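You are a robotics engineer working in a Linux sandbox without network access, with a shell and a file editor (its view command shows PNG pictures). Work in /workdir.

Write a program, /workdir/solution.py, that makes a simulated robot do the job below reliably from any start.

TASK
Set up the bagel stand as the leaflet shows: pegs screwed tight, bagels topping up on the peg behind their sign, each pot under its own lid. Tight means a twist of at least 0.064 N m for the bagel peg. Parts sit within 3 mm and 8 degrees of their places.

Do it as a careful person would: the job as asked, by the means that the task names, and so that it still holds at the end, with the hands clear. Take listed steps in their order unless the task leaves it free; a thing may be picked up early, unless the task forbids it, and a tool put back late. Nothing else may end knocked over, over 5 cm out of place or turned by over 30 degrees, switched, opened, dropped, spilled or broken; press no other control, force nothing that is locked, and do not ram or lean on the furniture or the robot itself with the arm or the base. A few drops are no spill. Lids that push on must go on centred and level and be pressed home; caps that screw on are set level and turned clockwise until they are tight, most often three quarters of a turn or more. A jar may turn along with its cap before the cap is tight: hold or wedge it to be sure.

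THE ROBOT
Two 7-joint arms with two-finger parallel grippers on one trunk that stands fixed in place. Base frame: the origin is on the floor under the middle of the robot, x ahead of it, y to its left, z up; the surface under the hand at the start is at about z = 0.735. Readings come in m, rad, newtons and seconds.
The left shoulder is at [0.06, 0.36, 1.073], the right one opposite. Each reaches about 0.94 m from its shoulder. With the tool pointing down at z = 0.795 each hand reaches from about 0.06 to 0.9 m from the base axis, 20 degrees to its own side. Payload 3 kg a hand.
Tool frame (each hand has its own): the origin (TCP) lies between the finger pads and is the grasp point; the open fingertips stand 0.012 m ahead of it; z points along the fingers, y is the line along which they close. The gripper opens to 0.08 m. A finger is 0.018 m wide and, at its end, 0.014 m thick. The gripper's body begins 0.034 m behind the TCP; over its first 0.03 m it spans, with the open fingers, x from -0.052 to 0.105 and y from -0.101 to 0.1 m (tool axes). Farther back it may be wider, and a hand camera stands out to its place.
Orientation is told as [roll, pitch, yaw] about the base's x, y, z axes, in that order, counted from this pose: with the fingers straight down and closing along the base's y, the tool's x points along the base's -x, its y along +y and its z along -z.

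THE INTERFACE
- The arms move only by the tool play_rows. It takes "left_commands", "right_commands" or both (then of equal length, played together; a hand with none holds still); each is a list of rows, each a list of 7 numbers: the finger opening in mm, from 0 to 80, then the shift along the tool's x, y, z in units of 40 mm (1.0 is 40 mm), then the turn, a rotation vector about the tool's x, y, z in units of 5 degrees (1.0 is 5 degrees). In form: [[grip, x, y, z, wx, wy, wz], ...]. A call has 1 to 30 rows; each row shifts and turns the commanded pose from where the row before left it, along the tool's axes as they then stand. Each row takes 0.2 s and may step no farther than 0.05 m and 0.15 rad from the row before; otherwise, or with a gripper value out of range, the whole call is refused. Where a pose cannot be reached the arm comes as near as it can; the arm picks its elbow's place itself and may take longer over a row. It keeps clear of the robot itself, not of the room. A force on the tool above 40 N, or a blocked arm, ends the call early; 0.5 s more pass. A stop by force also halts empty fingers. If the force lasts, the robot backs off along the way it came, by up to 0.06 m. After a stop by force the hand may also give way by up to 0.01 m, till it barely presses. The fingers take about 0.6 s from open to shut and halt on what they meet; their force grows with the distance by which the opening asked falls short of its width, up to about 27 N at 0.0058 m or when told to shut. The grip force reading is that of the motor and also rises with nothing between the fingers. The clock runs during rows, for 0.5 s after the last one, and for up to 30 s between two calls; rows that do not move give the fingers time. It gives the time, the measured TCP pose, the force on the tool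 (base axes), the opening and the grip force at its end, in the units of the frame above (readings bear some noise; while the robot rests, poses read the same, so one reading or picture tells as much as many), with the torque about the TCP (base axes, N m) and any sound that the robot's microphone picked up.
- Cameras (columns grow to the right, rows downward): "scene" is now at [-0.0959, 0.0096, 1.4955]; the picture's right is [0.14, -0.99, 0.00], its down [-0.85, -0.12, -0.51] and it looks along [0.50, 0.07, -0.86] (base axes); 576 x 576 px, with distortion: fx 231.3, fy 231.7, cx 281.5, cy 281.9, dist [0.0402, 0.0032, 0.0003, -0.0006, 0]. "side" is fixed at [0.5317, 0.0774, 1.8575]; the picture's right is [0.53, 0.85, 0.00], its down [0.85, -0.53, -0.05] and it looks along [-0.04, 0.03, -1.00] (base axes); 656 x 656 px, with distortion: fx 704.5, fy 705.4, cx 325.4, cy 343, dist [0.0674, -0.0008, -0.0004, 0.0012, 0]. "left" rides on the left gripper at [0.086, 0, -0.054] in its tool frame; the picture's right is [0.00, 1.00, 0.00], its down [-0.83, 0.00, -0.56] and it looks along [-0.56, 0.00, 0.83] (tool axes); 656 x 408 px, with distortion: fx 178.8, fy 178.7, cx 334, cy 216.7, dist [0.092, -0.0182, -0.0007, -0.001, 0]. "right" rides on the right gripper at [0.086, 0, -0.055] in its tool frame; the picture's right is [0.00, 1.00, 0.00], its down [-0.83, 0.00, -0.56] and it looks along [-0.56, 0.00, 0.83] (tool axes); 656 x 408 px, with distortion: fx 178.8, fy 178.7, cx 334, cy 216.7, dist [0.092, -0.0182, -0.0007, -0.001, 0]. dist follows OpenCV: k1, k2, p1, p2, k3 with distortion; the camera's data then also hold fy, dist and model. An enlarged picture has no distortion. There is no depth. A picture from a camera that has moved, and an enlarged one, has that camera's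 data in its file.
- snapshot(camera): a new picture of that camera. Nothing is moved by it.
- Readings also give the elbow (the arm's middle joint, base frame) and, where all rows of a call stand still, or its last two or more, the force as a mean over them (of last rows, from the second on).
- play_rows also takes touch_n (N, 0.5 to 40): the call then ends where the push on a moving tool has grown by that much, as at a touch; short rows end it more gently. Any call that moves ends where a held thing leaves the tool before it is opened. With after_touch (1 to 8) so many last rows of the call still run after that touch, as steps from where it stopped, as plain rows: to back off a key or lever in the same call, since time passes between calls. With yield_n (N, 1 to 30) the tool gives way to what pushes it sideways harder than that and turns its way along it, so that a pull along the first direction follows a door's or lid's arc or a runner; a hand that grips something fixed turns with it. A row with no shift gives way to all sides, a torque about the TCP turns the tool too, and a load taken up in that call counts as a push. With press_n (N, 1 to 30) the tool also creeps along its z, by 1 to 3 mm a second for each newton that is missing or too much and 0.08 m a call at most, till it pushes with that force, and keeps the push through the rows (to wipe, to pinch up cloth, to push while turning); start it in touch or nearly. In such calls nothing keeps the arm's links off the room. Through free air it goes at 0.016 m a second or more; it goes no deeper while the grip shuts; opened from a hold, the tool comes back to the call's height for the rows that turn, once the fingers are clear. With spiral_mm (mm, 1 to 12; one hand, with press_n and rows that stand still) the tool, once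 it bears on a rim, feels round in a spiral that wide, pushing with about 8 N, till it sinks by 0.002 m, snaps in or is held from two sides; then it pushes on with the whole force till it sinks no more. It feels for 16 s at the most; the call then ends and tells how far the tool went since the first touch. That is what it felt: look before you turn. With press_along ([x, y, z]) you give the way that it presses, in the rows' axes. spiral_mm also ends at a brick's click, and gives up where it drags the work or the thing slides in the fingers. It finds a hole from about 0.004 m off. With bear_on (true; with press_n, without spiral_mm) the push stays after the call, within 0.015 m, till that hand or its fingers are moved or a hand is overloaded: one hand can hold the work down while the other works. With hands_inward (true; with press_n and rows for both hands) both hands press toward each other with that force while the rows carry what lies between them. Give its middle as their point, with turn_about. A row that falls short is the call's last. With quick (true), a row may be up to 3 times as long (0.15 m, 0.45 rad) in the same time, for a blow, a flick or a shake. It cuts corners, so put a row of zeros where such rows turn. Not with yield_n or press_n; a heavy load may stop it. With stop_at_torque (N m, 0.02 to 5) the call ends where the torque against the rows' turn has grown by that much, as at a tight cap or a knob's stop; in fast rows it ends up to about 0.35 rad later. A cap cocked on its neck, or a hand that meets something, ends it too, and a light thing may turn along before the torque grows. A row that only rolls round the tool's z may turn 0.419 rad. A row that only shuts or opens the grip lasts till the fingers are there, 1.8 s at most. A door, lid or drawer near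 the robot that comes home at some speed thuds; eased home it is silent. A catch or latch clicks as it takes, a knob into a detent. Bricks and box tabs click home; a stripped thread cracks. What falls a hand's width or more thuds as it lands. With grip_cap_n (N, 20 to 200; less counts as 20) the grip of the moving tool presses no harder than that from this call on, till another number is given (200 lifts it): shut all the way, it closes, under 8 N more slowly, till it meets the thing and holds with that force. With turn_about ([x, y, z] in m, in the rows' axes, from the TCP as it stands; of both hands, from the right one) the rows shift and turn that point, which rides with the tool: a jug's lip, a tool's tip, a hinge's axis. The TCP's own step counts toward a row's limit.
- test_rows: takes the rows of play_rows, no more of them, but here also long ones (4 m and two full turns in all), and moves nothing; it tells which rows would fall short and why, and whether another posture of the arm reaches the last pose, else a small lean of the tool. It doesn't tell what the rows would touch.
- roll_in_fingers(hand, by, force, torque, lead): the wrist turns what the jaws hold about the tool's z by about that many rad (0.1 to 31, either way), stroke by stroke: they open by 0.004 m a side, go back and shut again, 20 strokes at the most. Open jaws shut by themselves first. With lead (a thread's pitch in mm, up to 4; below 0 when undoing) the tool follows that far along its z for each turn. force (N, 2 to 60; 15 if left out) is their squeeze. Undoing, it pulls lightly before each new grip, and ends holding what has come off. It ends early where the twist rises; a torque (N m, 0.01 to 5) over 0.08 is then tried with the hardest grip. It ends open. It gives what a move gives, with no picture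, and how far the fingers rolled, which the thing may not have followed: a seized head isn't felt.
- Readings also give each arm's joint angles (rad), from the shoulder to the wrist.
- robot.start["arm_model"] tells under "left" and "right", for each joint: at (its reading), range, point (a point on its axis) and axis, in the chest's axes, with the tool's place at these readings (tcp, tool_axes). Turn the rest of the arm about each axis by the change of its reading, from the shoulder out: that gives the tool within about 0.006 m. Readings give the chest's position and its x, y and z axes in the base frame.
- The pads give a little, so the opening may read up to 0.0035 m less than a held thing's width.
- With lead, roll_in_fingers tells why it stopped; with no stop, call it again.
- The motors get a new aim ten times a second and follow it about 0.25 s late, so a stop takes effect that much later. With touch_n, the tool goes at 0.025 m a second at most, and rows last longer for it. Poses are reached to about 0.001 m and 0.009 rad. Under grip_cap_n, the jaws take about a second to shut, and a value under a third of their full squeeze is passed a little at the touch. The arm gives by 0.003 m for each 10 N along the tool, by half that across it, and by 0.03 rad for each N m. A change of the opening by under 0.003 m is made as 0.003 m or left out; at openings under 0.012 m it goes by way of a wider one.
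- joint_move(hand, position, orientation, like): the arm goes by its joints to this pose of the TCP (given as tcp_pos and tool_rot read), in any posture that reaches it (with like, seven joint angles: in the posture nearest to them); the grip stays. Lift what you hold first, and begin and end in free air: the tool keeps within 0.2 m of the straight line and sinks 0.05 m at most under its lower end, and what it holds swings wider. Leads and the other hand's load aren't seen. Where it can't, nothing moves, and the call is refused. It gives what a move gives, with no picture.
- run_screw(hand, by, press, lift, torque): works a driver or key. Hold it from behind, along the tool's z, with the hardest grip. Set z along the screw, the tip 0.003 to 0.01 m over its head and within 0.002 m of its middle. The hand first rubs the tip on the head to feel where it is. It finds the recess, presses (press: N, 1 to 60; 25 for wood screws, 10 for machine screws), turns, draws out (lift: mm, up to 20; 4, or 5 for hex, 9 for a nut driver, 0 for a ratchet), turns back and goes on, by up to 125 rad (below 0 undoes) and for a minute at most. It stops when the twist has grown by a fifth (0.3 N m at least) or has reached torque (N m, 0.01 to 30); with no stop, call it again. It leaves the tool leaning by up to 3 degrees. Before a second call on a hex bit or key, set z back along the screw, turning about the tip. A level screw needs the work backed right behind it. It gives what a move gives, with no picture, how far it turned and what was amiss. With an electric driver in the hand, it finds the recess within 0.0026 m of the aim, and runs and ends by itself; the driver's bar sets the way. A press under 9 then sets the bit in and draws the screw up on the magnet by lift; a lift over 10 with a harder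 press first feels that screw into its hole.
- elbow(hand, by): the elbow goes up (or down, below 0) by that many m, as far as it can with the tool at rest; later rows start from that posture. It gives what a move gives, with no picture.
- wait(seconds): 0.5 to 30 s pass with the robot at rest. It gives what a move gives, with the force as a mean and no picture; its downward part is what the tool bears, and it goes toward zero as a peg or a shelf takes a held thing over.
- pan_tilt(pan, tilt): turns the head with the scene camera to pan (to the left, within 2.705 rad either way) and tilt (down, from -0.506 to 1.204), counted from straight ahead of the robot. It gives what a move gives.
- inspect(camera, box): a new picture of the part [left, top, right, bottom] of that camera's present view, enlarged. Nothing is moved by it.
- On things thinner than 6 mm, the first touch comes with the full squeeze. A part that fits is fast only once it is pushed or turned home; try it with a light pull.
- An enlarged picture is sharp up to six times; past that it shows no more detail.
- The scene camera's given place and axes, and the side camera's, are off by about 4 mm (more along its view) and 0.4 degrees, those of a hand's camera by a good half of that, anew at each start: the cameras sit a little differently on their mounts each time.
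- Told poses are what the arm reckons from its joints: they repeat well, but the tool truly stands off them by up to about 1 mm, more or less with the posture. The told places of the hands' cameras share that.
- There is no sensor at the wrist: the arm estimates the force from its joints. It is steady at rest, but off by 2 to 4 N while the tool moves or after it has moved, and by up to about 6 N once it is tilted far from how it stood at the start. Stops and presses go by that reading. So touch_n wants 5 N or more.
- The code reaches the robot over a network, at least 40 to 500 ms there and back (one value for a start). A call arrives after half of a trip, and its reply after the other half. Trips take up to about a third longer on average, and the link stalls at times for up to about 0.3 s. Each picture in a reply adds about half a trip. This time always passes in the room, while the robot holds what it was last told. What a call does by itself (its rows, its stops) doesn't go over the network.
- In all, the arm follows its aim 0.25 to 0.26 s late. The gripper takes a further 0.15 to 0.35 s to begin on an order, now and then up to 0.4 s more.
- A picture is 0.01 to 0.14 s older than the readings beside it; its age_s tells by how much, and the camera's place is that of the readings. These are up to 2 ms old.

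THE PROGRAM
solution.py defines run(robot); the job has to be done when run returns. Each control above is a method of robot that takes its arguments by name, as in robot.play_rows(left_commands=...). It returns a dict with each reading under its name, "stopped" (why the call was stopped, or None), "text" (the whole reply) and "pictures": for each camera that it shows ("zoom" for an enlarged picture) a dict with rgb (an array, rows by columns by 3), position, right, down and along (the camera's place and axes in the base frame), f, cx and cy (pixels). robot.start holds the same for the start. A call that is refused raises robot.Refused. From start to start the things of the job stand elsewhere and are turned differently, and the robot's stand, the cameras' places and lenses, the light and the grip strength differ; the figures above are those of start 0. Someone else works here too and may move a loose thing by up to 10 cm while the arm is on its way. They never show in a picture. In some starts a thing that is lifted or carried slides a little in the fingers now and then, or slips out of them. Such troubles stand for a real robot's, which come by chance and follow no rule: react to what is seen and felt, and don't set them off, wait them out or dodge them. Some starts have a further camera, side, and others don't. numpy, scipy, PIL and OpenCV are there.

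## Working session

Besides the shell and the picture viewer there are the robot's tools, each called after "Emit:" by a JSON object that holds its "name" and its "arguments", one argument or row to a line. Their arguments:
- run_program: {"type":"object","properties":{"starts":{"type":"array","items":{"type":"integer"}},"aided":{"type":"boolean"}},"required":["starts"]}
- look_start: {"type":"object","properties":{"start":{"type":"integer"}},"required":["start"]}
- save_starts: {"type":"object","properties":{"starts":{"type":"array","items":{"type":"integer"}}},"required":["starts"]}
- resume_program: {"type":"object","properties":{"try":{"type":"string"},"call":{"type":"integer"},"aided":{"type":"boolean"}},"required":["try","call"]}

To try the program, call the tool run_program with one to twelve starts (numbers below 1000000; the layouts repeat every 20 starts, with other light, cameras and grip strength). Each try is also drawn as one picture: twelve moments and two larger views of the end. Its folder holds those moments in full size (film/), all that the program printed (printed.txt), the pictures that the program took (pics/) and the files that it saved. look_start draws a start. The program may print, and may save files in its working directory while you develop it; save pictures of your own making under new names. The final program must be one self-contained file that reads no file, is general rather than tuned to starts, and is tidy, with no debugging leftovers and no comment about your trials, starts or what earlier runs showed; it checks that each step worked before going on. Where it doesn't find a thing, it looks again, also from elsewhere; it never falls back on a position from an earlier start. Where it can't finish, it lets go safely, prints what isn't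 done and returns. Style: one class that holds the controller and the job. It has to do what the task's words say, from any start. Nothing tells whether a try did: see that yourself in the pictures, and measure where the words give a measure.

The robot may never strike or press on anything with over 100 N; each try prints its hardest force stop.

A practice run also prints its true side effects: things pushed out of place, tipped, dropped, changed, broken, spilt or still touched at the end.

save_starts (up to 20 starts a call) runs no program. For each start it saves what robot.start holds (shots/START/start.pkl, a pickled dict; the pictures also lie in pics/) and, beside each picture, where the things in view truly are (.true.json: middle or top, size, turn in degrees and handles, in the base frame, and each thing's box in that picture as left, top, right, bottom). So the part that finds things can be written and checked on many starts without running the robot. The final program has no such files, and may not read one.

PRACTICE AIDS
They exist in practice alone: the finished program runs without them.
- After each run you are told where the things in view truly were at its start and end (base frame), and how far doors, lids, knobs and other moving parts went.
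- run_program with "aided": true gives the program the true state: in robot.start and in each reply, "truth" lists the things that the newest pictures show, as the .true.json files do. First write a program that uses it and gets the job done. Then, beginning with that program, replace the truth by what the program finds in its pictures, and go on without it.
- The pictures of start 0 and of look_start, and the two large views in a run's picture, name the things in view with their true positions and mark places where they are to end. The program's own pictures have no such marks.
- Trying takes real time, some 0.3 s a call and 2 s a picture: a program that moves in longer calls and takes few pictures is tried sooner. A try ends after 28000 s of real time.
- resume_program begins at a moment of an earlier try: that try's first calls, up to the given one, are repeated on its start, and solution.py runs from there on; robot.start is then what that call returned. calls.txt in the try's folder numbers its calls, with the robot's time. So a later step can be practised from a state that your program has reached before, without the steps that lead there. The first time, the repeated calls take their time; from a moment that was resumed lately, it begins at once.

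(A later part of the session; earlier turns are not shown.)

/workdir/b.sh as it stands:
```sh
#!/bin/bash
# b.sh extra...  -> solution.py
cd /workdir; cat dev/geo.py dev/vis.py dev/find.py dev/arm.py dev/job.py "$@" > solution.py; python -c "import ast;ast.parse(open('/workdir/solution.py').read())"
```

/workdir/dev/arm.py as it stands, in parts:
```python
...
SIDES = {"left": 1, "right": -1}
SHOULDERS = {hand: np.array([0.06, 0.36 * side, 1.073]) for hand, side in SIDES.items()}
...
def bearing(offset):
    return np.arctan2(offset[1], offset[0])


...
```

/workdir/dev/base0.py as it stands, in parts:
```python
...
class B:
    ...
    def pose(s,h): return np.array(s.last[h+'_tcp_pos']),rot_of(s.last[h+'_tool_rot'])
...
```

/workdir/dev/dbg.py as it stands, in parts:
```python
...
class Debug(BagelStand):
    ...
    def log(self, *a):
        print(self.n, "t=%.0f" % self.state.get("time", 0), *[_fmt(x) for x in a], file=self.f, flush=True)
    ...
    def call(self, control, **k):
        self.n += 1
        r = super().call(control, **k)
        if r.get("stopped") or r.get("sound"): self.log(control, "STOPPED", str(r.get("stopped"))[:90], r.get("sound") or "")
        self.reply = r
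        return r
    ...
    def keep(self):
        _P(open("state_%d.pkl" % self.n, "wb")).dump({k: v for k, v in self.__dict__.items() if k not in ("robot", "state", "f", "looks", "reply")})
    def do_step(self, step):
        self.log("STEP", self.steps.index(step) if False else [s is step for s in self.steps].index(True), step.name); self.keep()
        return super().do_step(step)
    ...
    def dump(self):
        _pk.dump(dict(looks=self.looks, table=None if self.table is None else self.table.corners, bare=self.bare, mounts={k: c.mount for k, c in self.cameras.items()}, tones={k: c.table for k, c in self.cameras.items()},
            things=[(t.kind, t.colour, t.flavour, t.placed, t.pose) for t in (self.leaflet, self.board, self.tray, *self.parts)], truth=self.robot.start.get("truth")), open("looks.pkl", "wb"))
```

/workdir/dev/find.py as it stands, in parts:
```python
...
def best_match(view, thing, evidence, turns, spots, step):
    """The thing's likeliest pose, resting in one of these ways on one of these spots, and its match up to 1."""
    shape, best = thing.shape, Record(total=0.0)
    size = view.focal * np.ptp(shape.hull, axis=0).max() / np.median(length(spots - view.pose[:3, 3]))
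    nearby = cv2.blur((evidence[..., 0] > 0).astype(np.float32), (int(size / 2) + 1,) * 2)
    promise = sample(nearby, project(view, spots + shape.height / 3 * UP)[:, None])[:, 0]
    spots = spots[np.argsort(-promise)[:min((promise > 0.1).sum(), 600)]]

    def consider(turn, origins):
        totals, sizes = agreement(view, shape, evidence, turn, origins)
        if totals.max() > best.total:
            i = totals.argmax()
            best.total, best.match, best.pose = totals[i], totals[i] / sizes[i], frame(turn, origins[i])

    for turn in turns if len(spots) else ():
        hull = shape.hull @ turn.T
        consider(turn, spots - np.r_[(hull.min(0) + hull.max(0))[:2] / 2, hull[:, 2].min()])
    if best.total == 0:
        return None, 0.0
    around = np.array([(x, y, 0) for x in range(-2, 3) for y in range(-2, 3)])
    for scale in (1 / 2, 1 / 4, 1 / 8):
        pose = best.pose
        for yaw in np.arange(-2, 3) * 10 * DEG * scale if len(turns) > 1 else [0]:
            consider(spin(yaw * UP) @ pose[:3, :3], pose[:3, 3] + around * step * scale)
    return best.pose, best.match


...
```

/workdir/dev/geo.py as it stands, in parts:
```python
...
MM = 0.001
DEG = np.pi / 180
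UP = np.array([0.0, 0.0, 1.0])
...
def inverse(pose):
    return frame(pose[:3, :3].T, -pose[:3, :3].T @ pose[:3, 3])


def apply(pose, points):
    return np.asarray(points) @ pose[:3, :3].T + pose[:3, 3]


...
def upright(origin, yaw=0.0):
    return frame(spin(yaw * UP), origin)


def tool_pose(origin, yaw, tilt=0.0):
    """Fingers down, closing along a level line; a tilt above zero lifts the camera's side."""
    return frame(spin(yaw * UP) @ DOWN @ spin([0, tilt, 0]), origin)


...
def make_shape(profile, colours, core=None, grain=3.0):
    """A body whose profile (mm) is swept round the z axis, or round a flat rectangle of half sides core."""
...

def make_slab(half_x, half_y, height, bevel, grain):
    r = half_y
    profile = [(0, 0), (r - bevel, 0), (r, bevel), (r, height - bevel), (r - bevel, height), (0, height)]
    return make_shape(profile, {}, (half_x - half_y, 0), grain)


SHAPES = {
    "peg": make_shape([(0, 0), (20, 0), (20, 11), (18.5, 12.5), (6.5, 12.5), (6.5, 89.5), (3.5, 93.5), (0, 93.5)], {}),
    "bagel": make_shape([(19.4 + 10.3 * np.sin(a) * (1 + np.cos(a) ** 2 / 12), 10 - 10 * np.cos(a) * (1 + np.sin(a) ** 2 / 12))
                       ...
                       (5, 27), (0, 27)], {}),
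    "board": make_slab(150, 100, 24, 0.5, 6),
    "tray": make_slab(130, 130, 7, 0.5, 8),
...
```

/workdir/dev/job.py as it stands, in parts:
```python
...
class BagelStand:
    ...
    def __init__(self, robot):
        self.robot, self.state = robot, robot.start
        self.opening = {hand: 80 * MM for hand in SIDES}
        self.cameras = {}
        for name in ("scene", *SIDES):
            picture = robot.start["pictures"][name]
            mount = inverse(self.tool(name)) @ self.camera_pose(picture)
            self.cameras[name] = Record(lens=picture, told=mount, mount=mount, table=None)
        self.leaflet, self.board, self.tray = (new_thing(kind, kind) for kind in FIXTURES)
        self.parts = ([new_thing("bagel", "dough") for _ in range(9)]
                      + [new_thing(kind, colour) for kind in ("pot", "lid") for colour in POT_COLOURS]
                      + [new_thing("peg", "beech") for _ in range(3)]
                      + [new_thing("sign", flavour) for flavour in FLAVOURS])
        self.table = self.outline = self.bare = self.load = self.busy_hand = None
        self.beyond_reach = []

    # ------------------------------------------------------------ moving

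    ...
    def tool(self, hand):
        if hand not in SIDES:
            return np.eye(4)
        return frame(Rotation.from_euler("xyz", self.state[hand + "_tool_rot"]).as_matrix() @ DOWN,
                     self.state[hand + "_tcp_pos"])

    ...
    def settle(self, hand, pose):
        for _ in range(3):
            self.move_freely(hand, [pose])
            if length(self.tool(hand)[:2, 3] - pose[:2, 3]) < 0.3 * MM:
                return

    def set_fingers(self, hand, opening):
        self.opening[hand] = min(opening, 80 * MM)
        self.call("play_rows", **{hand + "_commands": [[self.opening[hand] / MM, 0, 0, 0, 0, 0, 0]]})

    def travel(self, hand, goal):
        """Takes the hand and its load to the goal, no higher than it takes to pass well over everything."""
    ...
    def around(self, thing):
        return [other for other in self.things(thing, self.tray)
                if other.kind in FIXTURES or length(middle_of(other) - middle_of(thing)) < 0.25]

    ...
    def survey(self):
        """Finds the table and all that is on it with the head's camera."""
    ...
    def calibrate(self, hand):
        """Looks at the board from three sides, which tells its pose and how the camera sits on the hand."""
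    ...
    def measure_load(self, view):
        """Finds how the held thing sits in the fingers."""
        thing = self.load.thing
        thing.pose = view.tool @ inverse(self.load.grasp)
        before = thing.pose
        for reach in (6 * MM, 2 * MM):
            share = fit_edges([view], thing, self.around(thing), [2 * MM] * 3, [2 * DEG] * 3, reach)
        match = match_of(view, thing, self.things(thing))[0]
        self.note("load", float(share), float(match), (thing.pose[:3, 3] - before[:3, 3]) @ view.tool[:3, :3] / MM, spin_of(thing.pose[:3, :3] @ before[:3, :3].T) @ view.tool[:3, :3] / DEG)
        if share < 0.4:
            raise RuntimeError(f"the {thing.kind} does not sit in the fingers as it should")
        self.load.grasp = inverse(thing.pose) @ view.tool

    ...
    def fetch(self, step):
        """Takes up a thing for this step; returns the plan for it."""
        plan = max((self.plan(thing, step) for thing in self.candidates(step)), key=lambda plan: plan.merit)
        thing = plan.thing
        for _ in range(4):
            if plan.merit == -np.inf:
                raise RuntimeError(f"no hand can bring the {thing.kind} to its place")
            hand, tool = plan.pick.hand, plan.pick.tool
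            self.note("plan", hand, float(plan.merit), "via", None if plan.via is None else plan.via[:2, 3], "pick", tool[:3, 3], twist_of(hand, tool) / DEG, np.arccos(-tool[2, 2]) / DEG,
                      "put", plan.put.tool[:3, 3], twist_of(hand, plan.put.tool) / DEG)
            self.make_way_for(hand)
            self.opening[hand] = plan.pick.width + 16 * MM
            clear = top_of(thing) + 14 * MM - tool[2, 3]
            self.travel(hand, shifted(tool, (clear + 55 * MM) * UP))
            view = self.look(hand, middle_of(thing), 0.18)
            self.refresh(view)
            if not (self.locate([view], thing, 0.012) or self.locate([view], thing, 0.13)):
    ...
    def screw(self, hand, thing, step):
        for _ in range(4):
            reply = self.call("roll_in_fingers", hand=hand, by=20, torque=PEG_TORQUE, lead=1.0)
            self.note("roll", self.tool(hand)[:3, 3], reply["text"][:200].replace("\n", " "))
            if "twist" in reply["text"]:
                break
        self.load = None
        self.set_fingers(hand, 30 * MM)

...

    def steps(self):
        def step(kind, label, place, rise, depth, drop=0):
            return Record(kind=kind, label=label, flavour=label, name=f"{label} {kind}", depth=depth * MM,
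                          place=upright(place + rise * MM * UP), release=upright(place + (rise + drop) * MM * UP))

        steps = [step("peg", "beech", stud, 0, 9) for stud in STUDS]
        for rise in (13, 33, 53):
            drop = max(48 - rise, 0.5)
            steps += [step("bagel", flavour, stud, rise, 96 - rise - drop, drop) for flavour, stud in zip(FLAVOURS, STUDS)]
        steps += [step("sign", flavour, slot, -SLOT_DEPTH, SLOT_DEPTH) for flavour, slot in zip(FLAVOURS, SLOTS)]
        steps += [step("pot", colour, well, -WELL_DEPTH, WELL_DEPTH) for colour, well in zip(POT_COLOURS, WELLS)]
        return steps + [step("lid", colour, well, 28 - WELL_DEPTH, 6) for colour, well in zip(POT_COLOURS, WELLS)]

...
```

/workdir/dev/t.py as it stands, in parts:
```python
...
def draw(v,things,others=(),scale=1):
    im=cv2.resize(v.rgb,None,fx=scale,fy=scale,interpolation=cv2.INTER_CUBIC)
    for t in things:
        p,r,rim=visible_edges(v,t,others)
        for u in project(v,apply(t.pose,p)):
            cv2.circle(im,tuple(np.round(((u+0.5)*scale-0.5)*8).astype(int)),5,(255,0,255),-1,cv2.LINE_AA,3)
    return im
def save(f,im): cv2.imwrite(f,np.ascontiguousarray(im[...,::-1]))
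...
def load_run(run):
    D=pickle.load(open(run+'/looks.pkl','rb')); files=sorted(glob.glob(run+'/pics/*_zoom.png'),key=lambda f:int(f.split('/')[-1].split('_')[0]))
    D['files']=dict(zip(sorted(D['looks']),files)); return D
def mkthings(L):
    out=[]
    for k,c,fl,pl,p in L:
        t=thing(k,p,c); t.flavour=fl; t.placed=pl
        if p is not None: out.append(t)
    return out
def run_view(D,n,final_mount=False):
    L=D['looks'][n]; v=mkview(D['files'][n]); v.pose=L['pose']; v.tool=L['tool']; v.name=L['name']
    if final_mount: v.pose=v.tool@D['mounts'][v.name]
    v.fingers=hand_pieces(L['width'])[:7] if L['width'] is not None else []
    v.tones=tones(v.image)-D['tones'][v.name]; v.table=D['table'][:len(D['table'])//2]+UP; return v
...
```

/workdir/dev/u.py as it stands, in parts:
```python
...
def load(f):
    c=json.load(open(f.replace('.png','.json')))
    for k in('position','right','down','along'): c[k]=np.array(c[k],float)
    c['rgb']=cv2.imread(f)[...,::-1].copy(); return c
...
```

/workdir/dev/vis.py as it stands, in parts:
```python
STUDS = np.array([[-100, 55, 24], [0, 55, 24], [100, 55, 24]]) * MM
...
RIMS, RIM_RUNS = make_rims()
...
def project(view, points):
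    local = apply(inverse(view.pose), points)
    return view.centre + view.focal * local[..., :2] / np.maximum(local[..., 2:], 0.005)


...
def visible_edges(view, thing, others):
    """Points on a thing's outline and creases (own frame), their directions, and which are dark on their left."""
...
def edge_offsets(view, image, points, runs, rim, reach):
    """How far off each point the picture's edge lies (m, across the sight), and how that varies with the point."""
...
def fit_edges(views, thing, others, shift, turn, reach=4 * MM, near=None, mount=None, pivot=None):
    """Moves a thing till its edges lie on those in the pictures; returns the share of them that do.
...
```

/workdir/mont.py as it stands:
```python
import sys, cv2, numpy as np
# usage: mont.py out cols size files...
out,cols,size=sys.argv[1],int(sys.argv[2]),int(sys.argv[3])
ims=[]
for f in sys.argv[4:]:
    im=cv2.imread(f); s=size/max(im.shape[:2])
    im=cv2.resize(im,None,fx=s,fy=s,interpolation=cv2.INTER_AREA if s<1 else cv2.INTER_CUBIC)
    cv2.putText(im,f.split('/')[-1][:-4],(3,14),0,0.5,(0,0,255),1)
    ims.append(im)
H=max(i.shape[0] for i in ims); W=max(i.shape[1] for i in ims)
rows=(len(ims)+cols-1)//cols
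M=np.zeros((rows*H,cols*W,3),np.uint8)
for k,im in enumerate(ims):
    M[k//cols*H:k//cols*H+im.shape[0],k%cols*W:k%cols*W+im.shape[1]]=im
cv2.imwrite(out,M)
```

Emit:
{"name": "resume_program", "arguments": {
  "try": "008_start107",
  "call": 62
}}

```text
start 107: the program ran to its end; ended at 480 s after 53 calls; force stops 0; side effects: none; picture: runs/012_start107/film.png
truly, at the start (base frame, m): bagel board middle [0.505, 0.17, 0.751], turned 69.0 degrees; sesame bagel middle [0.46, 0.517, 0.752], turned -84.0 degrees; sesame bagel middle [0.363, 0.595, 0.752], turned -14.0 degrees; sesame bagel middle [0.557, 0.44, 0.752], turned 56.0 degrees; sesame sign middle [0.513, -0.146, 0.752], turned 65.0 degrees; poppy bagel middle [0.538, 0.615, 0.752], turned -59.0 degrees; poppy bagel middle [0.373, 0.507, 0.752], turned 11.0 degrees; poppy bagel middle [0.47, 0.43, 0.752], turned 81.0 degrees; poppy sign middle [0.601, -0.108, 0.752], turned 31.0 degrees; onion bagel middle [0.383, 0.42, 0.752], turned -34.0 degrees; onion bagel middle [0.45, 0.605, 0.752], turned 36.0 degrees; onion bagel middle [0.548, 0.527, 0.752], turned 106.0 degrees; onion sign middle [0.595, -0.061, 0.752], turned 160.0 degrees; blue spread pot middle [0.449, -0.204, 0.752], turned -85.0 degrees; blue pot lid middle [0.379, -0.067, 0.748], turned -63.0 degrees; green spread pot middle [0.46, -0.052, 0.752], turned -88.0 degrees
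truly, at the end (base frame, m): bagel board middle [0.506, 0.17, 0.751], turned 69.0 degrees; sesame bagel middle [0.46, 0.517, 0.752], turned -84.0 degrees; sesame bagel middle [0.363, 0.595, 0.752], turned -14.0 degrees; sesame bagel middle [0.557, 0.44, 0.752], turned 56.0 degrees; sesame sign middle [0.513, -0.146, 0.752], turned 65.0 degrees; poppy bagel middle [0.538, 0.615, 0.752], turned -59.0 degrees; poppy bagel middle [0.373, 0.507, 0.752], turned 11.0 degrees; poppy bagel middle [0.47, 0.43, 0.752], turned 81.0 degrees; poppy sign middle [0.601, -0.108, 0.752], turned 31.0 degrees; onion bagel middle [0.383, 0.42, 0.752], turned -34.0 degrees; onion bagel middle [0.45, 0.605, 0.752], turned 36.0 degrees; onion bagel middle [0.548, 0.527, 0.752], turned 106.0 degrees; onion sign middle [0.595, -0.061, 0.752], turned 160.0 degrees; blue spread pot middle [0.449, -0.204, 0.752], turned -85.0 degrees; blue pot lid middle [0.379, -0.067, 0.748], turned -63.0 degrees; green spread pot middle [0.46, -0.052, 0.752], turned -88.0 degrees
```

```bash
cd /workdir; cut -c1-520 runs/012_start107/log.txt; python mont.py v/a.png 3 600 $(ls runs/012_start107/pics/*zoom.png | tail -6)
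```

```text
0 t=293 tool [0.4561 0.1892 0.905] stud [0.456 0.1894 0.759] [-0.002, 0.045, 0.159]
6 t=314 roll_in_fingers STOPPED the twist at the wrist rose to the torque asked for 
6 t=314 0.12 ['fingers rolled: 0.384', 'strokes: 2', 'stopped: the twist at the wrist rose to the torque asked for'] {'stopped': 'the twist at the wrist rose to the torque asked for', 'time': 314.2, 'fingers rolled': 0.384, 'strokes': 2}
16 t=337 roll_in_fingers STOPPED the twist at the wrist rose to the torque asked for 
16 t=337 0.12 ['fingers rolled: 0.035', 'strokes: 2', 'stopped: the twist at the wrist rose to the torque asked for'] {'stopped': 'the twist at the wrist rose to the torque asked for', 'time': 336.8, 'fingers rolled': 0.035, 'strokes': 2}
25 t=390 0.18 ['fingers rolled: 6.004', 'strokes: 5'] {'stopped': None, 'time': 390.4, 'fingers rolled': 6.004, 'strokes': 5}
36 t=437 0.3 ['fingers rolled: 6.004', 'strokes: 3'] {'stopped': None, 'time': 437.0, 'fingers rolled': 6.004, 'strokes': 3}
44 t=473 0.8 ['fingers rolled: 6.004', 'strokes: 3'] {'stopped': None, 'time': 473.4, 'fingers rolled': 6.004, 'strokes': 3}
```

View /workdir/v/a.png

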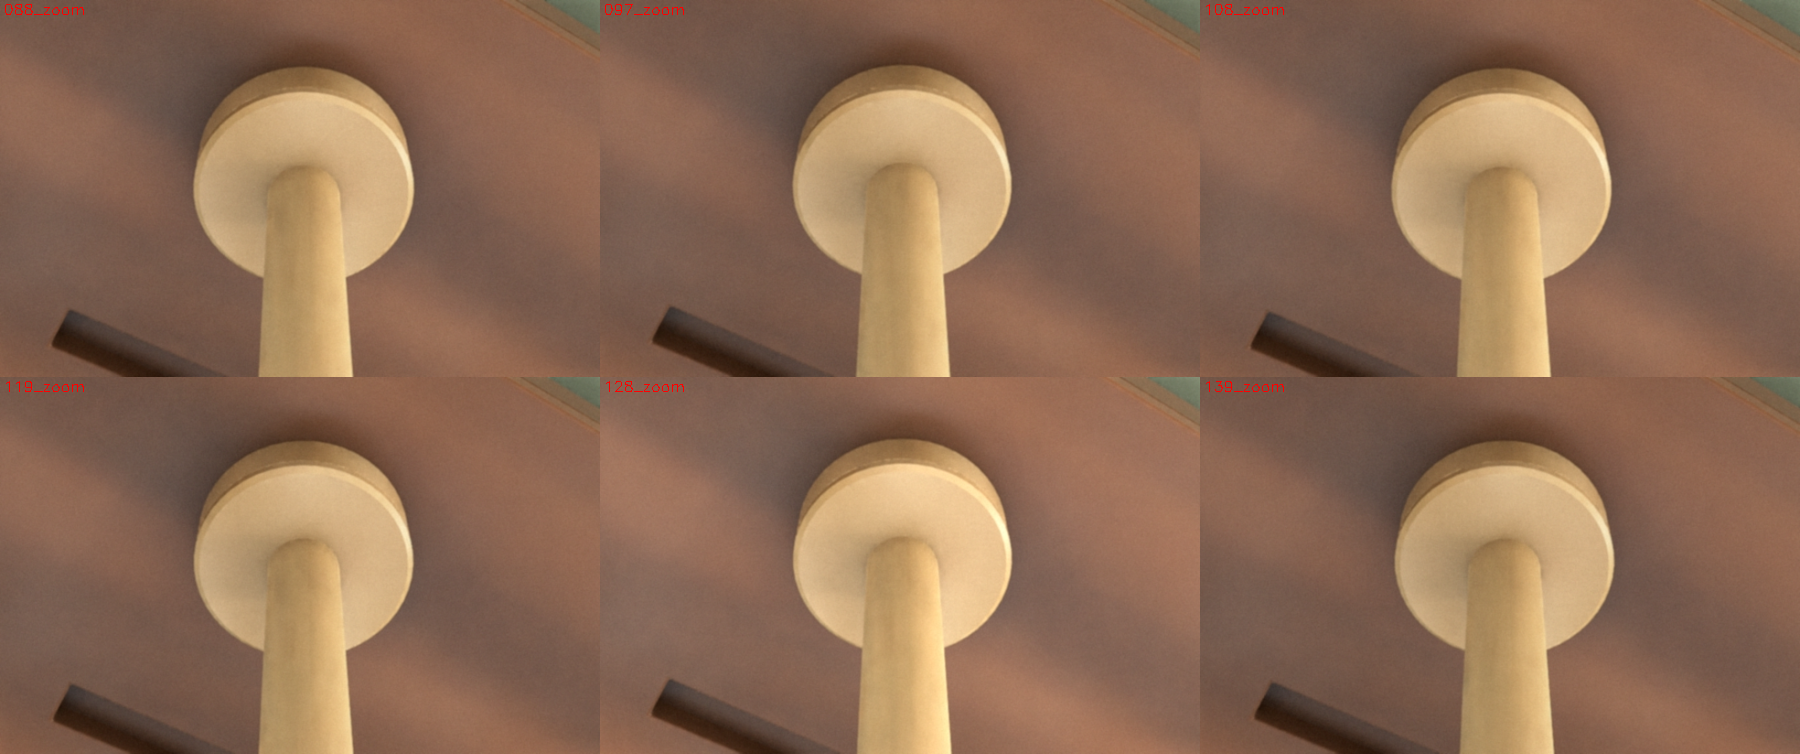

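```bash
cd /workdir; python - <<'EOF'
s=open('dev/job.py').read()
s=s.replace('''        self.beyond_reach = []
''','''        self.beyond_reach = []
        self.steps = self.make_steps()
''').replace("    def steps(self):","    def make_steps(self):")
s=s.replace('''            share = fit_edges([view], thing, self.around(thing), [2 * MM] * 3, [2 * DEG] * 3, reach)
''','''            share = fit_edges([view], thing, self.around(thing), [0.4 * MM, 0.4 * MM, 2 * MM], [2 * DEG] * 3, reach, pivot=view.tool[:3, 3])
''').replace("np.arccos(-tool[2, 2]) / DEG","np.arccos(min(-tool[2, 2], 1)) / DEG").replace('''reply["text"][:200].replace("\\n", " ")''','''reply["fingers rolled"], reply["strokes"]''')
open('dev/job.py','w').write(s)
EOF
cat > dev/x4.py <<'EOF'
def run(robot):
    j = Debug(robot)
    j.survey()
    for h in ("left", "right"):
        j.calibrate(h)
    for k in range(3):
        try:
            j.do_step(j.steps[0]); break
        except RuntimeError as e:
            j.log("TROUBLE", e); j.dump(); return
    j.keep()
    h = j.busy_hand; stud = apply(j.board.pose, STUDS[0])
    yaw = bearing(stud - SHOULDERS[h]) - SIDES[h] * 45 * DEG + 0.8
    j.opening[h] = 0.03
    j.travel(h, tool_pose(stud + 0.115 * UP, yaw)); j.settle(h, tool_pose(stud + 0.081 * UP, yaw))
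    for rep in range(2):
        for g in (24, 0):
            j.set_fingers(h, g * MM); T = []
            for i in range(14):
                r = j.call("play_rows", **{h + "_commands": [[g, 0, 0, 0, 0, 0, 1.2]]}); T.append(r[h + "_torque"][2])
            j.log("grip", r[h + "_gripper_force"], float(np.mean(T[2:])), np.array(T))
            j.set_fingers(h, 24 * MM); j.call("play_rows", **{h + "_commands": [[24, 0, 0, 0, 0, 0, -1.2 * 14 / 4]] * 4})
    for tq in (0.08, 0.1, 0.12, 0.14):
        r = j.call("roll_in_fingers", hand=h, by=3, torque=tq, lead=1.0); j.log(tq, r["fingers rolled"], r["strokes"])
    j.dump()
EOF
./b.sh dev/dbg.py dev/x4.py
```

```text
(no output)
```

Emit:
{"name": "run_program", "arguments": {
  "starts": [7,107]
}}

```text
start 7: the program ran to its end; ended at 279 s after 116 calls; force stops 0; side effects: none; picture: runs/013_start7/film.png
truly, at the start (base frame, m): bagel board middle [0.505, 0.17, 0.751], turned 69.0 degrees; sesame bagel middle [0.46, 0.517, 0.752], turned -84.0 degrees; sesame bagel middle [0.363, 0.595, 0.752], turned -14.0 degrees; sesame bagel middle [0.557, 0.44, 0.752], turned 56.0 degrees; sesame sign middle [0.513, -0.146, 0.752], turned 65.0 degrees; poppy bagel middle [0.538, 0.615, 0.752], turned -59.0 degrees; poppy bagel middle [0.373, 0.507, 0.752], turned 11.0 degrees; poppy bagel middle [0.47, 0.43, 0.752], turned 81.0 degrees; poppy sign middle [0.601, -0.108, 0.752], turned 31.0 degrees; onion bagel middle [0.383, 0.42, 0.752], turned -34.0 degrees; onion bagel middle [0.45, 0.605, 0.752], turned 36.0 degrees; onion bagel middle [0.548, 0.527, 0.752], turned 106.0 degrees; onion sign middle [0.595, -0.061, 0.752], turned 160.0 degrees; blue spread pot middle [0.449, -0.204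, 0.752], turned -85.0 degrees; blue pot lid middle [0.379, -0.067, 0.748], turned -63.0 degrees; green spread pot middle [0.46, -0.052, 0.752], turned -88.0 degrees
truly, at the end (base frame, m): bagel board middle [0.506, 0.169, 0.751], turned 70.0 degrees; sesame bagel middle [0.46, 0.517, 0.752], turned -84.0 degrees; sesame bagel middle [0.363, 0.595, 0.752], turned -14.0 degrees; sesame bagel middle [0.557, 0.44, 0.752], turned 56.0 degrees; sesame sign middle [0.513, -0.146, 0.752], turned 65.0 degrees; poppy bagel middle [0.538, 0.615, 0.752], turned -59.0 degrees; poppy bagel middle [0.373, 0.507, 0.752], turned 11.0 degrees; poppy bagel middle [0.47, 0.43, 0.752], turned 81.0 degrees; poppy sign middle [0.601, -0.108, 0.752], turned 31.0 degrees; onion bagel middle [0.383, 0.42, 0.752], turned -34.0 degrees; onion bagel middle [0.45, 0.605, 0.752], turned 36.0 degrees; onion bagel middle [0.548, 0.527, 0.752], turned 106.0 degrees; onion sign middle [0.595, -0.061, 0.752], turned 160.0 degrees; blue spread pot middle [0.449, -0.204, 0.752], turned -85.0 degrees; blue pot lid middle [0.379, -0.067, 0.748], turned -63.0 degrees; green spread pot middle [0.46, -0.052, 0.752], turned -88.0 degrees

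start 107: the program ran to its end; ended at 335 s after 118 calls; force stops 0; side effects: none; picture: runs/013_start107/film.png
truly, at the start (base frame, m): bagel board middle [0.505, 0.17, 0.751], turned 69.0 degrees; sesame bagel middle [0.46, 0.517, 0.752], turned -84.0 degrees; sesame bagel middle [0.363, 0.595, 0.752], turned -14.0 degrees; sesame bagel middle [0.557, 0.44, 0.752], turned 56.0 degrees; sesame sign middle [0.513, -0.146, 0.752], turned 65.0 degrees; poppy bagel middle [0.538, 0.615, 0.752], turned -59.0 degrees; poppy bagel middle [0.373, 0.507, 0.752], turned 11.0 degrees; poppy bagel middle [0.47, 0.43, 0.752], turned 81.0 degrees; poppy sign middle [0.601, -0.108, 0.752], turned 31.0 degrees; onion bagel middle [0.383, 0.42, 0.752], turned -34.0 degrees; onion bagel middle [0.45, 0.605, 0.752], turned 36.0 degrees; onion bagel middle [0.548, 0.527, 0.752], turned 106.0 degrees; onion sign middle [0.595, -0.061, 0.752], turned 160.0 degrees; blue spread pot middle [0.449, -0.204, 0.752], turned -85.0 degrees; blue pot lid middle [0.379, -0.067, 0.748], turned -63.0 degrees; green spread pot middle [0.46, -0.052, 0.752], turned -88.0 degrees
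truly, at the end (base frame, m): bagel board middle [0.504, 0.168, 0.751], turned 69.0 degrees; sesame bagel middle [0.46, 0.517, 0.752], turned -84.0 degrees; sesame bagel middle [0.363, 0.595, 0.752], turned -14.0 degrees; sesame bagel middle [0.557, 0.44, 0.752], turned 56.0 degrees; sesame sign middle [0.513, -0.146, 0.752], turned 65.0 degrees; poppy bagel middle [0.538, 0.615, 0.752], turned -59.0 degrees; poppy bagel middle [0.373, 0.507, 0.752], turned 11.0 degrees; poppy bagel middle [0.47, 0.43, 0.752], turned 81.0 degrees; poppy sign middle [0.601, -0.108, 0.752], turned 31.0 degrees; onion bagel middle [0.383, 0.42, 0.752], turned -34.0 degrees; onion bagel middle [0.45, 0.605, 0.752], turned 36.0 degrees; onion bagel middle [0.548, 0.527, 0.752], turned 106.0 degrees; onion sign middle [0.595, -0.061, 0.752], turned 160.0 degrees; blue spread pot middle [0.449, -0.204, 0.752], turned -85.0 degrees; blue pot lid middle [0.379, -0.067, 0.748], turned -63.0 degrees; green spread pot middle [0.46, -0.052, 0.752], turned -88.0 degrees
```

```bash
cd /workdir; for r in runs/013*; do grep -v locate $r/log.txt | cut -c1-200; done
```

```text
22 t=50 STEP 0 beech peg
22 t=50 STEP beech peg
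22 t=50 plan right -0.21 via None pick [0.7155 -0.0315 0.818] -102 1.71e-06 put [0.4185 0.0954 0.8419] -103
28 t=60 grip 0.012 39.4 [-0.7873 -0.4179 -0.1782]
31 t=64 load 0.973 0.564 [1.181 -0.8579 -0.808] [0.2958 0.6259 0.0829]
31 t=64 board 0.827 [0.272 0.4515 -0.1331] 0.0364
35 t=67 load 0.992 0.57 [-0.1965 0.0098 0.2711] [-0.0901 -0.3297 0.0557]
35 t=67 board 0.756 [0.1503 -0.1322 -0.2404] 0.0249
36 t=69 entry [-0.1 -0.2 11] [0.128 -0.1178 0.0139]
37 t=70 play_rows STOPPED stopped in row 3 (right hand): the force on the tool changed by as much as was asked; the  
37 t=70 seated stopped in row 3 (right hand): the force on the tool changed by as much as was asked; the commanded pose now lies on the row's line, as far along as the tool got [-0.5 0.1 5.9] [-0.2, -
38 t=132 roll [0.4187 0.0952 0.8482] 17.1 6
39 t=202 roll_in_fingers STOPPED the twist at the wrist rose to the torque asked for 
39 t=202 roll [0.4187 0.0941 0.8487] 8.01 8
42 t=204 board 1 [-0.9 -1.4 0.2] 0.0487
42 t=204 placed beech peg 0.931 (np.float64(0.8783027676956596), np.float64(1.0)) [0.2 -0.6 1.9] [0.2497 0.1691 0.0515]
61 t=225 grip 0 0.0467 [-0.08 -0.04 0.06 -0.01 0.09 0.04 0.04 0 0.12 0.09 0.04 0 0.01 0.08]
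78 t=243 grip 40.1 0.208 [0.28 0.19 0.25 0.24 0.18 0.28 0.25 0.13 0.18 0.29 0.26 0.17 0.14 0.13]
95 t=262 grip 0.1 0.0617 [0.03 0.12 0 0.01 0.07 0.06 0.16 0.11 0.1 0.01 -0.03 0.11 0.04 0.1]
112 t=280 grip 39.6 0.209 [0.13 0.23 0.26 0.3 0.17 0.22 0.28 0.15 0.17 0.3 0.18 0.1 0.13 0.25]
115 t=294 roll_in_fingers STOPPED the twist at the wrist rose to the torque asked for 
115 t=294 0.08 0.035 2
116 t=306 roll_in_fingers STOPPED the twist at the wrist rose to the torque asked for 
116 t=306 0.1 0.035 2
117 t=319 roll_in_fingers STOPPED the twist at the wrist rose to the torque asked for 
117 t=319 0.12 0.017 2
118 t=335 roll_in_fingers STOPPED the twist at the wrist rose to the torque asked for 
118 t=335 0.14 0.977 2
22 t=48 STEP 0 beech peg
22 t=48 STEP beech peg
22 t=48 plan right -0.196 via None pick [0.7009 -0.0316 0.818] -102 1.48e-06 put [0.4193 0.0954 0.8419] -102
28 t=57 grip 0.0125 20 [0.1525 0.2559 0.8316]
31 t=60 load 0.956 0.864 [-0.6228 0.1704 -0.0395] [0.18 -0.4778 -0.0331]
31 t=60 board 0.86 [0.3488 -0.1548 -0.5548] 0.0927
33 t=62 load 0.982 0.822 [-0.0716 0.0422 0.1546] [-0.0215 -0.0979 -0.0452]
33 t=62 board 0.861 [-0.0185 0.1436 -0.634] -0.0203
36 t=65 entry [0 -0.4 10.9] [-0.0607 -0.1699 -0.0286]
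37 t=67 play_rows STOPPED stopped in row 3 (right hand): the force on the tool changed by as much as was asked; the  
37 t=67 seated stopped in row 3 (right hand): the force on the tool changed by as much as was asked; the commanded pose now lies on the row's line, as far along as the tool got [-0.5 -0.1 4.4] [1.5, -
38 t=126 roll [0.4196 0.0938 0.8453] 17.1 6
39 t=157 roll_in_fingers STOPPED the twist at the wrist rose to the torque asked for 
39 t=157 roll [0.4199 0.0939 0.845] 1.92 4
42 t=160 board 0.953 [0.0501 -0.6479 -0.313] 0.246
42 t=160 placed beech peg 0.912 (np.float64(0.893314323088238), np.float64(1.0)) [-0.3367 0.0286 1.077] [0.2376 0.1793 -0.0619]
59 t=179 grip 0.1 0.152 [0.18 0.19 0.12 0.24 0.02 0.19 0.17 0.18 0.22 0.12 0.19 0.17 0.04 0.17]
76 t=196 grip 19.6 0.148 [0.22 0.18 0.14 0.26 0.17 0.25 0.09 0.22 0.09 0.02 0.13 0.13 0.16 0.12]
93 t=213 grip 0.1 0.137 [-0.03 0.11 0.12 0.17 0.02 0.16 0.17 0.19 0.11 0.21 0.1 0.16 0.06 0.17]
110 t=229 grip 20.1 0.208 [0.2 0.08 0.16 0.2 0.26 0.18 0.26 0.28 0.22 0.07 0.23 0.27 0.2 0.17]
113 t=244 roll_in_fingers STOPPED the twist at the wrist rose to the torque asked for 
113 t=244 0.08 0 2
114 t=255 roll_in_fingers STOPPED the twist at the wrist rose to the torque asked for 
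114 t=255 0.1 0 2
115 t=266 roll_in_fingers STOPPED the twist at the wrist rose to the torque asked for 
115 t=266 0.12 0.017 2
116 t=279 roll_in_fingers STOPPED the twist at the wrist rose to the torque asked for 
116 t=279 0.14 0.384 2
```

```bash
cd /workdir; cat > dev/t12.py <<'EOF'
exec(open('/workdir/dev/t.py').read())
D=pickle.load(open('runs/011_start107/looks.pkl','rb')); ns=sorted(D['looks']); fs=sorted(glob.glob('runs/011_start107/pics/*zoom.png'))[-3:]
D['files']=dict(zip(ns,fs))
v1,v=run_view(D,ns[0]),run_view(D,ns[1]); T=mkthings(D['looks'][ns[1]]['things'])
b=[t for t in T if t.kind=='board'][0]
s=fit_edges([v],b,[t for t in T if t is not b],[2*MM,2*MM,1*MM],[0.3*DEG,0.3*DEG,0.6*DEG],3*MM); print(s,b.pose[:3,3])
P=[t for t in T if t.kind=='peg' and t.placed]
for p,st in zip(P,STUDS):
    p.pose=b.pose@upright(st)
    s=fit_edges([v,v1],p,[t for t in T if t is not p],[0.1*MM,0.1*MM,2*MM],[0]*3,3*MM); print(s,apply(inverse(b.pose),p.pose[:3,3])/MM)
a=draw(v,P+[b],T,2); c=draw(v1,P[1:],T,2)
for u in project(v,apply(b.pose,STUDS[2]+[[0,0,0],[0,0,0.009]])): cv2.circle(a,tuple(((u+0.5)*2).astype(int)),2,(255,0,0),-1)
save('v/a.png',np.vstack([a[200:620],c[200:760]]))
EOF
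python dev/t12.py
```

```text
0.8093525179856115 [0.505 0.171 0.736]
0.4186046511627907 [-99.974  54.985  24.355]
0.8947368421052632 [ 0.075 54.978 24.202]
```

View /workdir/v/a.png

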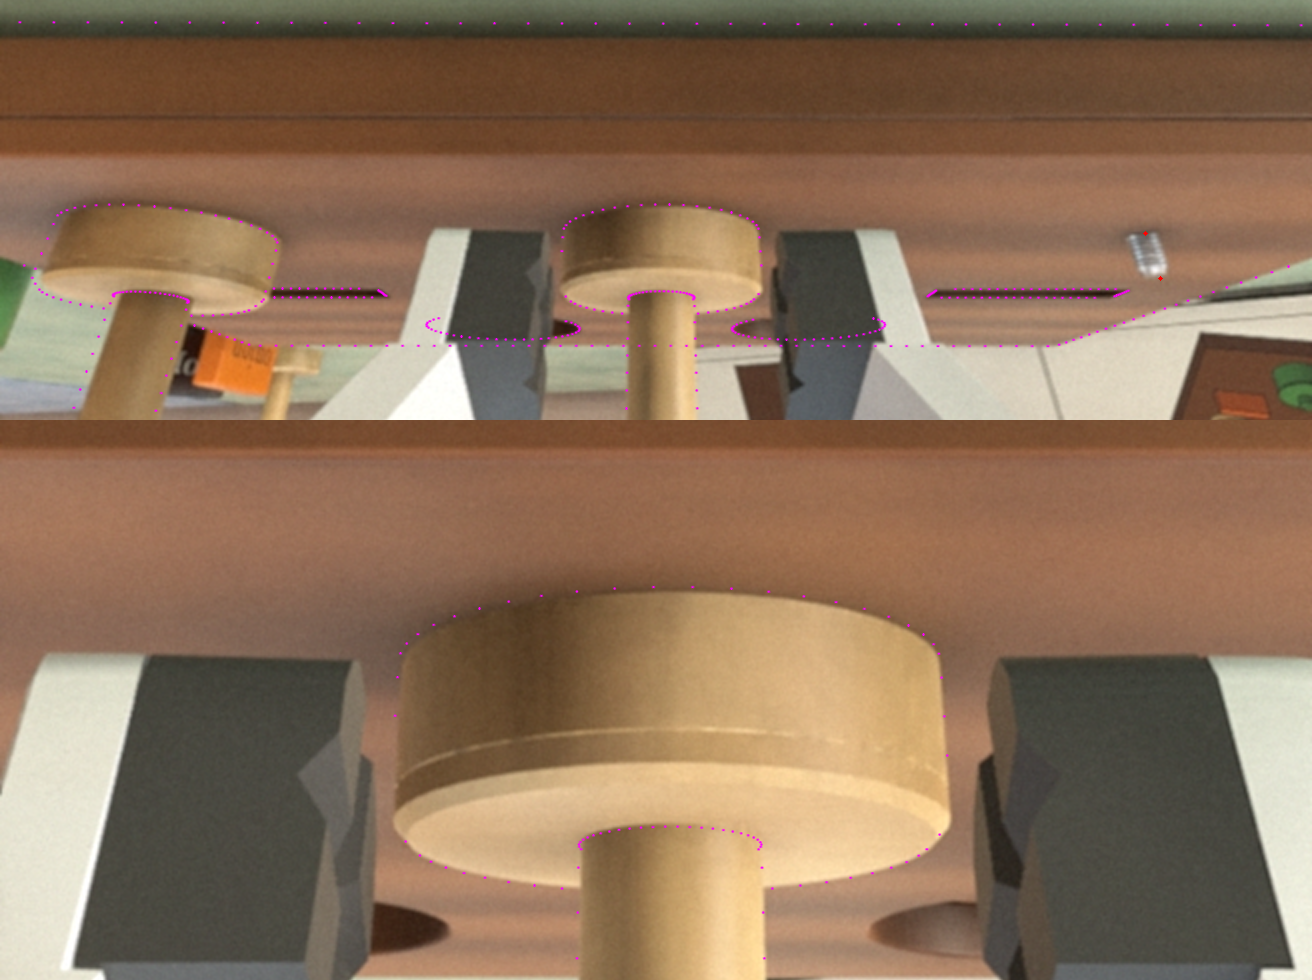

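```bash
cd /workdir; cat > dev/t11.py <<'EOF'
exec(open('/workdir/dev/t.py').read())
cases=[]
for run in sorted(glob.glob('runs/007_start1*'))[:8]:
    D=load_run(run)
    for h in ('left','right'):
        ns=[n for n in sorted(D['looks']) if D['looks'][n]['name']==h][:3]
        cases.append((D,ns,[run_view(D,n) for n in ns]))
R0=RIMS.copy()
for lo,hi,hx,hy in eval(sys.argv[1]):
    sh=make_shape([(0,lo),(hy-0.3,lo),(hy,lo+0.3),(hy,hi-0.3),(hy-0.3,hi),(0,hi)],{},(hx-hy,0),6); RIMS=R0+(hi-24)*MM*UP
    out=[]
    for D,ns,vs in cases:
        for n,v in zip(ns,vs): v.pose=D['looks'][n]['pose']
        T=mkthings(D['looks'][ns[0]]['things']); b=[t for t in T if t.kind=='board'][0]; b.shape=sh; oth=[t for t in T if t is not b and t.kind!='tray']
        m0=inverse(vs[0].tool)@vs[0].pose
        for reach in (8*MM,2*MM): s=fit_edges(vs,b,oth,[8*MM,8*MM,0.05*MM],[0,0,2*DEG],reach,mount=[3*MM]*3+[0.4*DEG,0.4*DEG,0])
        m=inverse(vs[0].tool)@vs[0].pose
        rb,rt,ra=[],[],[]
        for v in vs:
            pts,runs,rim=visible_edges(v,b,oth); off,nor,tr,sc=edge_offsets(v,v.image,apply(b.pose,pts),runs@b.pose[:3,:3].T,rim,1.5*MM)
            nl=nor@b.pose[:3,:3]; outw=np.where((np.abs(pts[:,:1])/hx>np.abs(pts[:,1:2])/hy),[1,0,0],[0,1,0])*np.sign(pts)
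            o=off*np.sign((nl*outw).sum(1))/MM; ok=tr>0.5
            rb+=list(o[ok&~rim&(pts[:,2]<0.005)]); rt+=list(o[ok&~rim&(pts[:,2]>0.022)]); ra+=list(np.abs(off[ok&rim])/MM)
        out.append(np.r_[(m[:3,3]-m0[:3,3])/MM,s,np.median(rb),np.median(rt),np.median(ra),np.median(np.abs(rb)),np.median(np.abs(rt))])
    print(lo,hi,hx,hy,np.nanmean(out,0))
EOF
python dev/t11.py "[(0,24,150,100),(2,25,150,100),(3,25,150,100),(1,25,150,100),(2,24,150,100)]"
```

```text
0 24 150 100 [-0.091 -0.014  0.046  0.964 -0.383  0.042  0.138  0.411  0.137]
2 25 150 100 [-0.093 -0.014 -0.954  0.969 -0.266  0.041  0.139  0.31   0.137]
3 25 150 100 [-0.102 -0.019 -0.926  0.97  -0.173  0.036  0.137  0.248  0.136]
1 25 150 100 [-0.094 -0.015 -0.955  0.964 -0.382  0.042  0.139  0.411  0.137]
2 24 150 100 [-0.1   -0.018  0.075  0.97  -0.175  0.038  0.137  0.249  0.136]
```

```bash
cd /workdir; python - <<'EOF'
p='dev/geo.py'; s=open(p).read()
s=s.replace('[(0, 0), (20, 0), (20, 11), (18.5, 12.5), (6.5, 12.5), (6.5, 89.5), (3.5, 93.5), (0, 93.5)]','[(0, 0), (20, 0), (20, 11.7), (18.7, 13), (6.5, 13), (6.5, 91), (3.5, 95), (0, 95)]')
s=s.replace('''def make_slab(half_x, half_y, height, bevel, grain):
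    r = half_y
    profile = [(0, 0), (r - bevel, 0), (r, bevel), (r, height - bevel), (r - bevel, height), (0, height)]
''','''def make_slab(half_x, half_y, height, bevel, grain, feet=0):
    r = half_y
    profile = [(0, feet), (r - bevel, feet), (r, feet + bevel), (r, height - bevel), (r - bevel, height), (0, height)]
''').replace('make_slab(150, 100, 24, 0.5, 6)','make_slab(150, 100, 25, 0.3, 6, feet=3)')
open(p,'w').write(s)
p='dev/vis.py'; s=open(p).read()
s=s.replace(', 24]',', 25]')
open(p,'w').write(s)
p='dev/find.py'; s=open(p).read()
s=s.replace('''        consider(turn, spots - np.r_[(hull.min(0) + hull.max(0))[:2] / 2, hull[:, 2].min()])''','''        consider(turn, spots - np.r_[(hull.min(0) + hull.max(0))[:2] / 2, min(hull[:, 2].min(), 0)])''')
open(p,'w').write(s)
EOF
grep -n "25\]" dev/vis.py; ls runs/013_start7/*.pkl
cat > dev/x5.py <<'EOF'
def run(robot):
    j = Debug(robot, "013_start7/state_42.pkl")
    h = j.busy_hand
    out = {24: [], 0: []}
    for rep in range(8):
        for g in (24, 0):
            j.set_fingers(h, g * MM); T = []
            for i in range(16):
                r = j.call("play_rows", **{h + "_commands": [[g, 0, 0, 0, 0, 0, 1.0]]}); T.append(r[h + "_torque"][2])
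            out[g].append(np.mean(T[1:]))
            j.set_fingers(h, 24 * MM); j.call("play_rows", **{h + "_commands": [[24, 0, 0, 0, 0, 0, -4.0]] * 4})
    print(np.array(out[0]), np.array(out[24]), np.mean(out[0]) - np.mean(out[24]))
EOF
./b.sh dev/dbg.py dev/x5.py
```

```text
2:STUDS = np.array([[-100, 55, 25], [0, 55, 25], [100, 55, 25]]) * MM
3:SLOTS = np.array([[-100, -5, 25], [0, -5, 25], [100, -5, 25]]) * MM
4:WELLS = np.array([[-50, -60, 25], [50, -60, 25]]) * MM
runs/013_start7/looks.pkl
runs/013_start7/state_22.pkl
runs/013_start7/state_42.pkl
```

Emit:
{"name": "resume_program", "arguments": {
  "try": "013_start7",
  "call": 46
}}

```text
start 7: the program ran to its end; ended at 465 s after 304 calls; force stops 0; side effects: none; picture: runs/014_start7/film.png
truly, at the start (base frame, m): bagel board middle [0.505, 0.17, 0.751], turned 69.0 degrees; sesame bagel middle [0.46, 0.517, 0.752], turned -84.0 degrees; sesame bagel middle [0.363, 0.595, 0.752], turned -14.0 degrees; sesame bagel middle [0.557, 0.44, 0.752], turned 56.0 degrees; sesame sign middle [0.513, -0.146, 0.752], turned 65.0 degrees; poppy bagel middle [0.538, 0.615, 0.752], turned -59.0 degrees; poppy bagel middle [0.373, 0.507, 0.752], turned 11.0 degrees; poppy bagel middle [0.47, 0.43, 0.752], turned 81.0 degrees; poppy sign middle [0.601, -0.108, 0.752], turned 31.0 degrees; onion bagel middle [0.383, 0.42, 0.752], turned -34.0 degrees; onion bagel middle [0.45, 0.605, 0.752], turned 36.0 degrees; onion bagel middle [0.548, 0.527, 0.752], turned 106.0 degrees; onion sign middle [0.595, -0.061, 0.752], turned 160.0 degrees; blue spread pot middle [0.449, -0.204, 0.752], turned -85.0 degrees; blue pot lid middle [0.379, -0.067, 0.748], turned -63.0 degrees; green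 spread pot middle [0.46, -0.052, 0.752], turned -88.0 degrees
truly, at the end (base frame, m): bagel board middle [0.506, 0.169, 0.751], turned 70.0 degrees; sesame bagel middle [0.46, 0.517, 0.752], turned -84.0 degrees; sesame bagel middle [0.363, 0.595, 0.752], turned -14.0 degrees; sesame bagel middle [0.557, 0.44, 0.752], turned 56.0 degrees; sesame sign middle [0.513, -0.146, 0.752], turned 65.0 degrees; poppy bagel middle [0.538, 0.615, 0.752], turned -59.0 degrees; poppy bagel middle [0.373, 0.507, 0.752], turned 11.0 degrees; poppy bagel middle [0.47, 0.43, 0.752], turned 81.0 degrees; poppy sign middle [0.601, -0.108, 0.752], turned 31.0 degrees; onion bagel middle [0.383, 0.42, 0.752], turned -34.0 degrees; onion bagel middle [0.45, 0.605, 0.752], turned 36.0 degrees; onion bagel middle [0.548, 0.527, 0.752], turned 106.0 degrees; onion sign middle [0.595, -0.061, 0.752], turned 160.0 degrees; blue spread pot middle [0.449, -0.204, 0.752], turned -85.0 degrees; blue pot lid middle [0.379, -0.067, 0.748], turned -63.0 degrees; green spread pot middle [0.46, -0.052, 0.752], turned -88.0 degrees
[0.17 0.22 0.19 0.2  0.21 0.19 0.25 0.22] [0.15 0.13 0.11 0.12 0.12 0.12 0.11 0.15] 0.08058333333333337
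```

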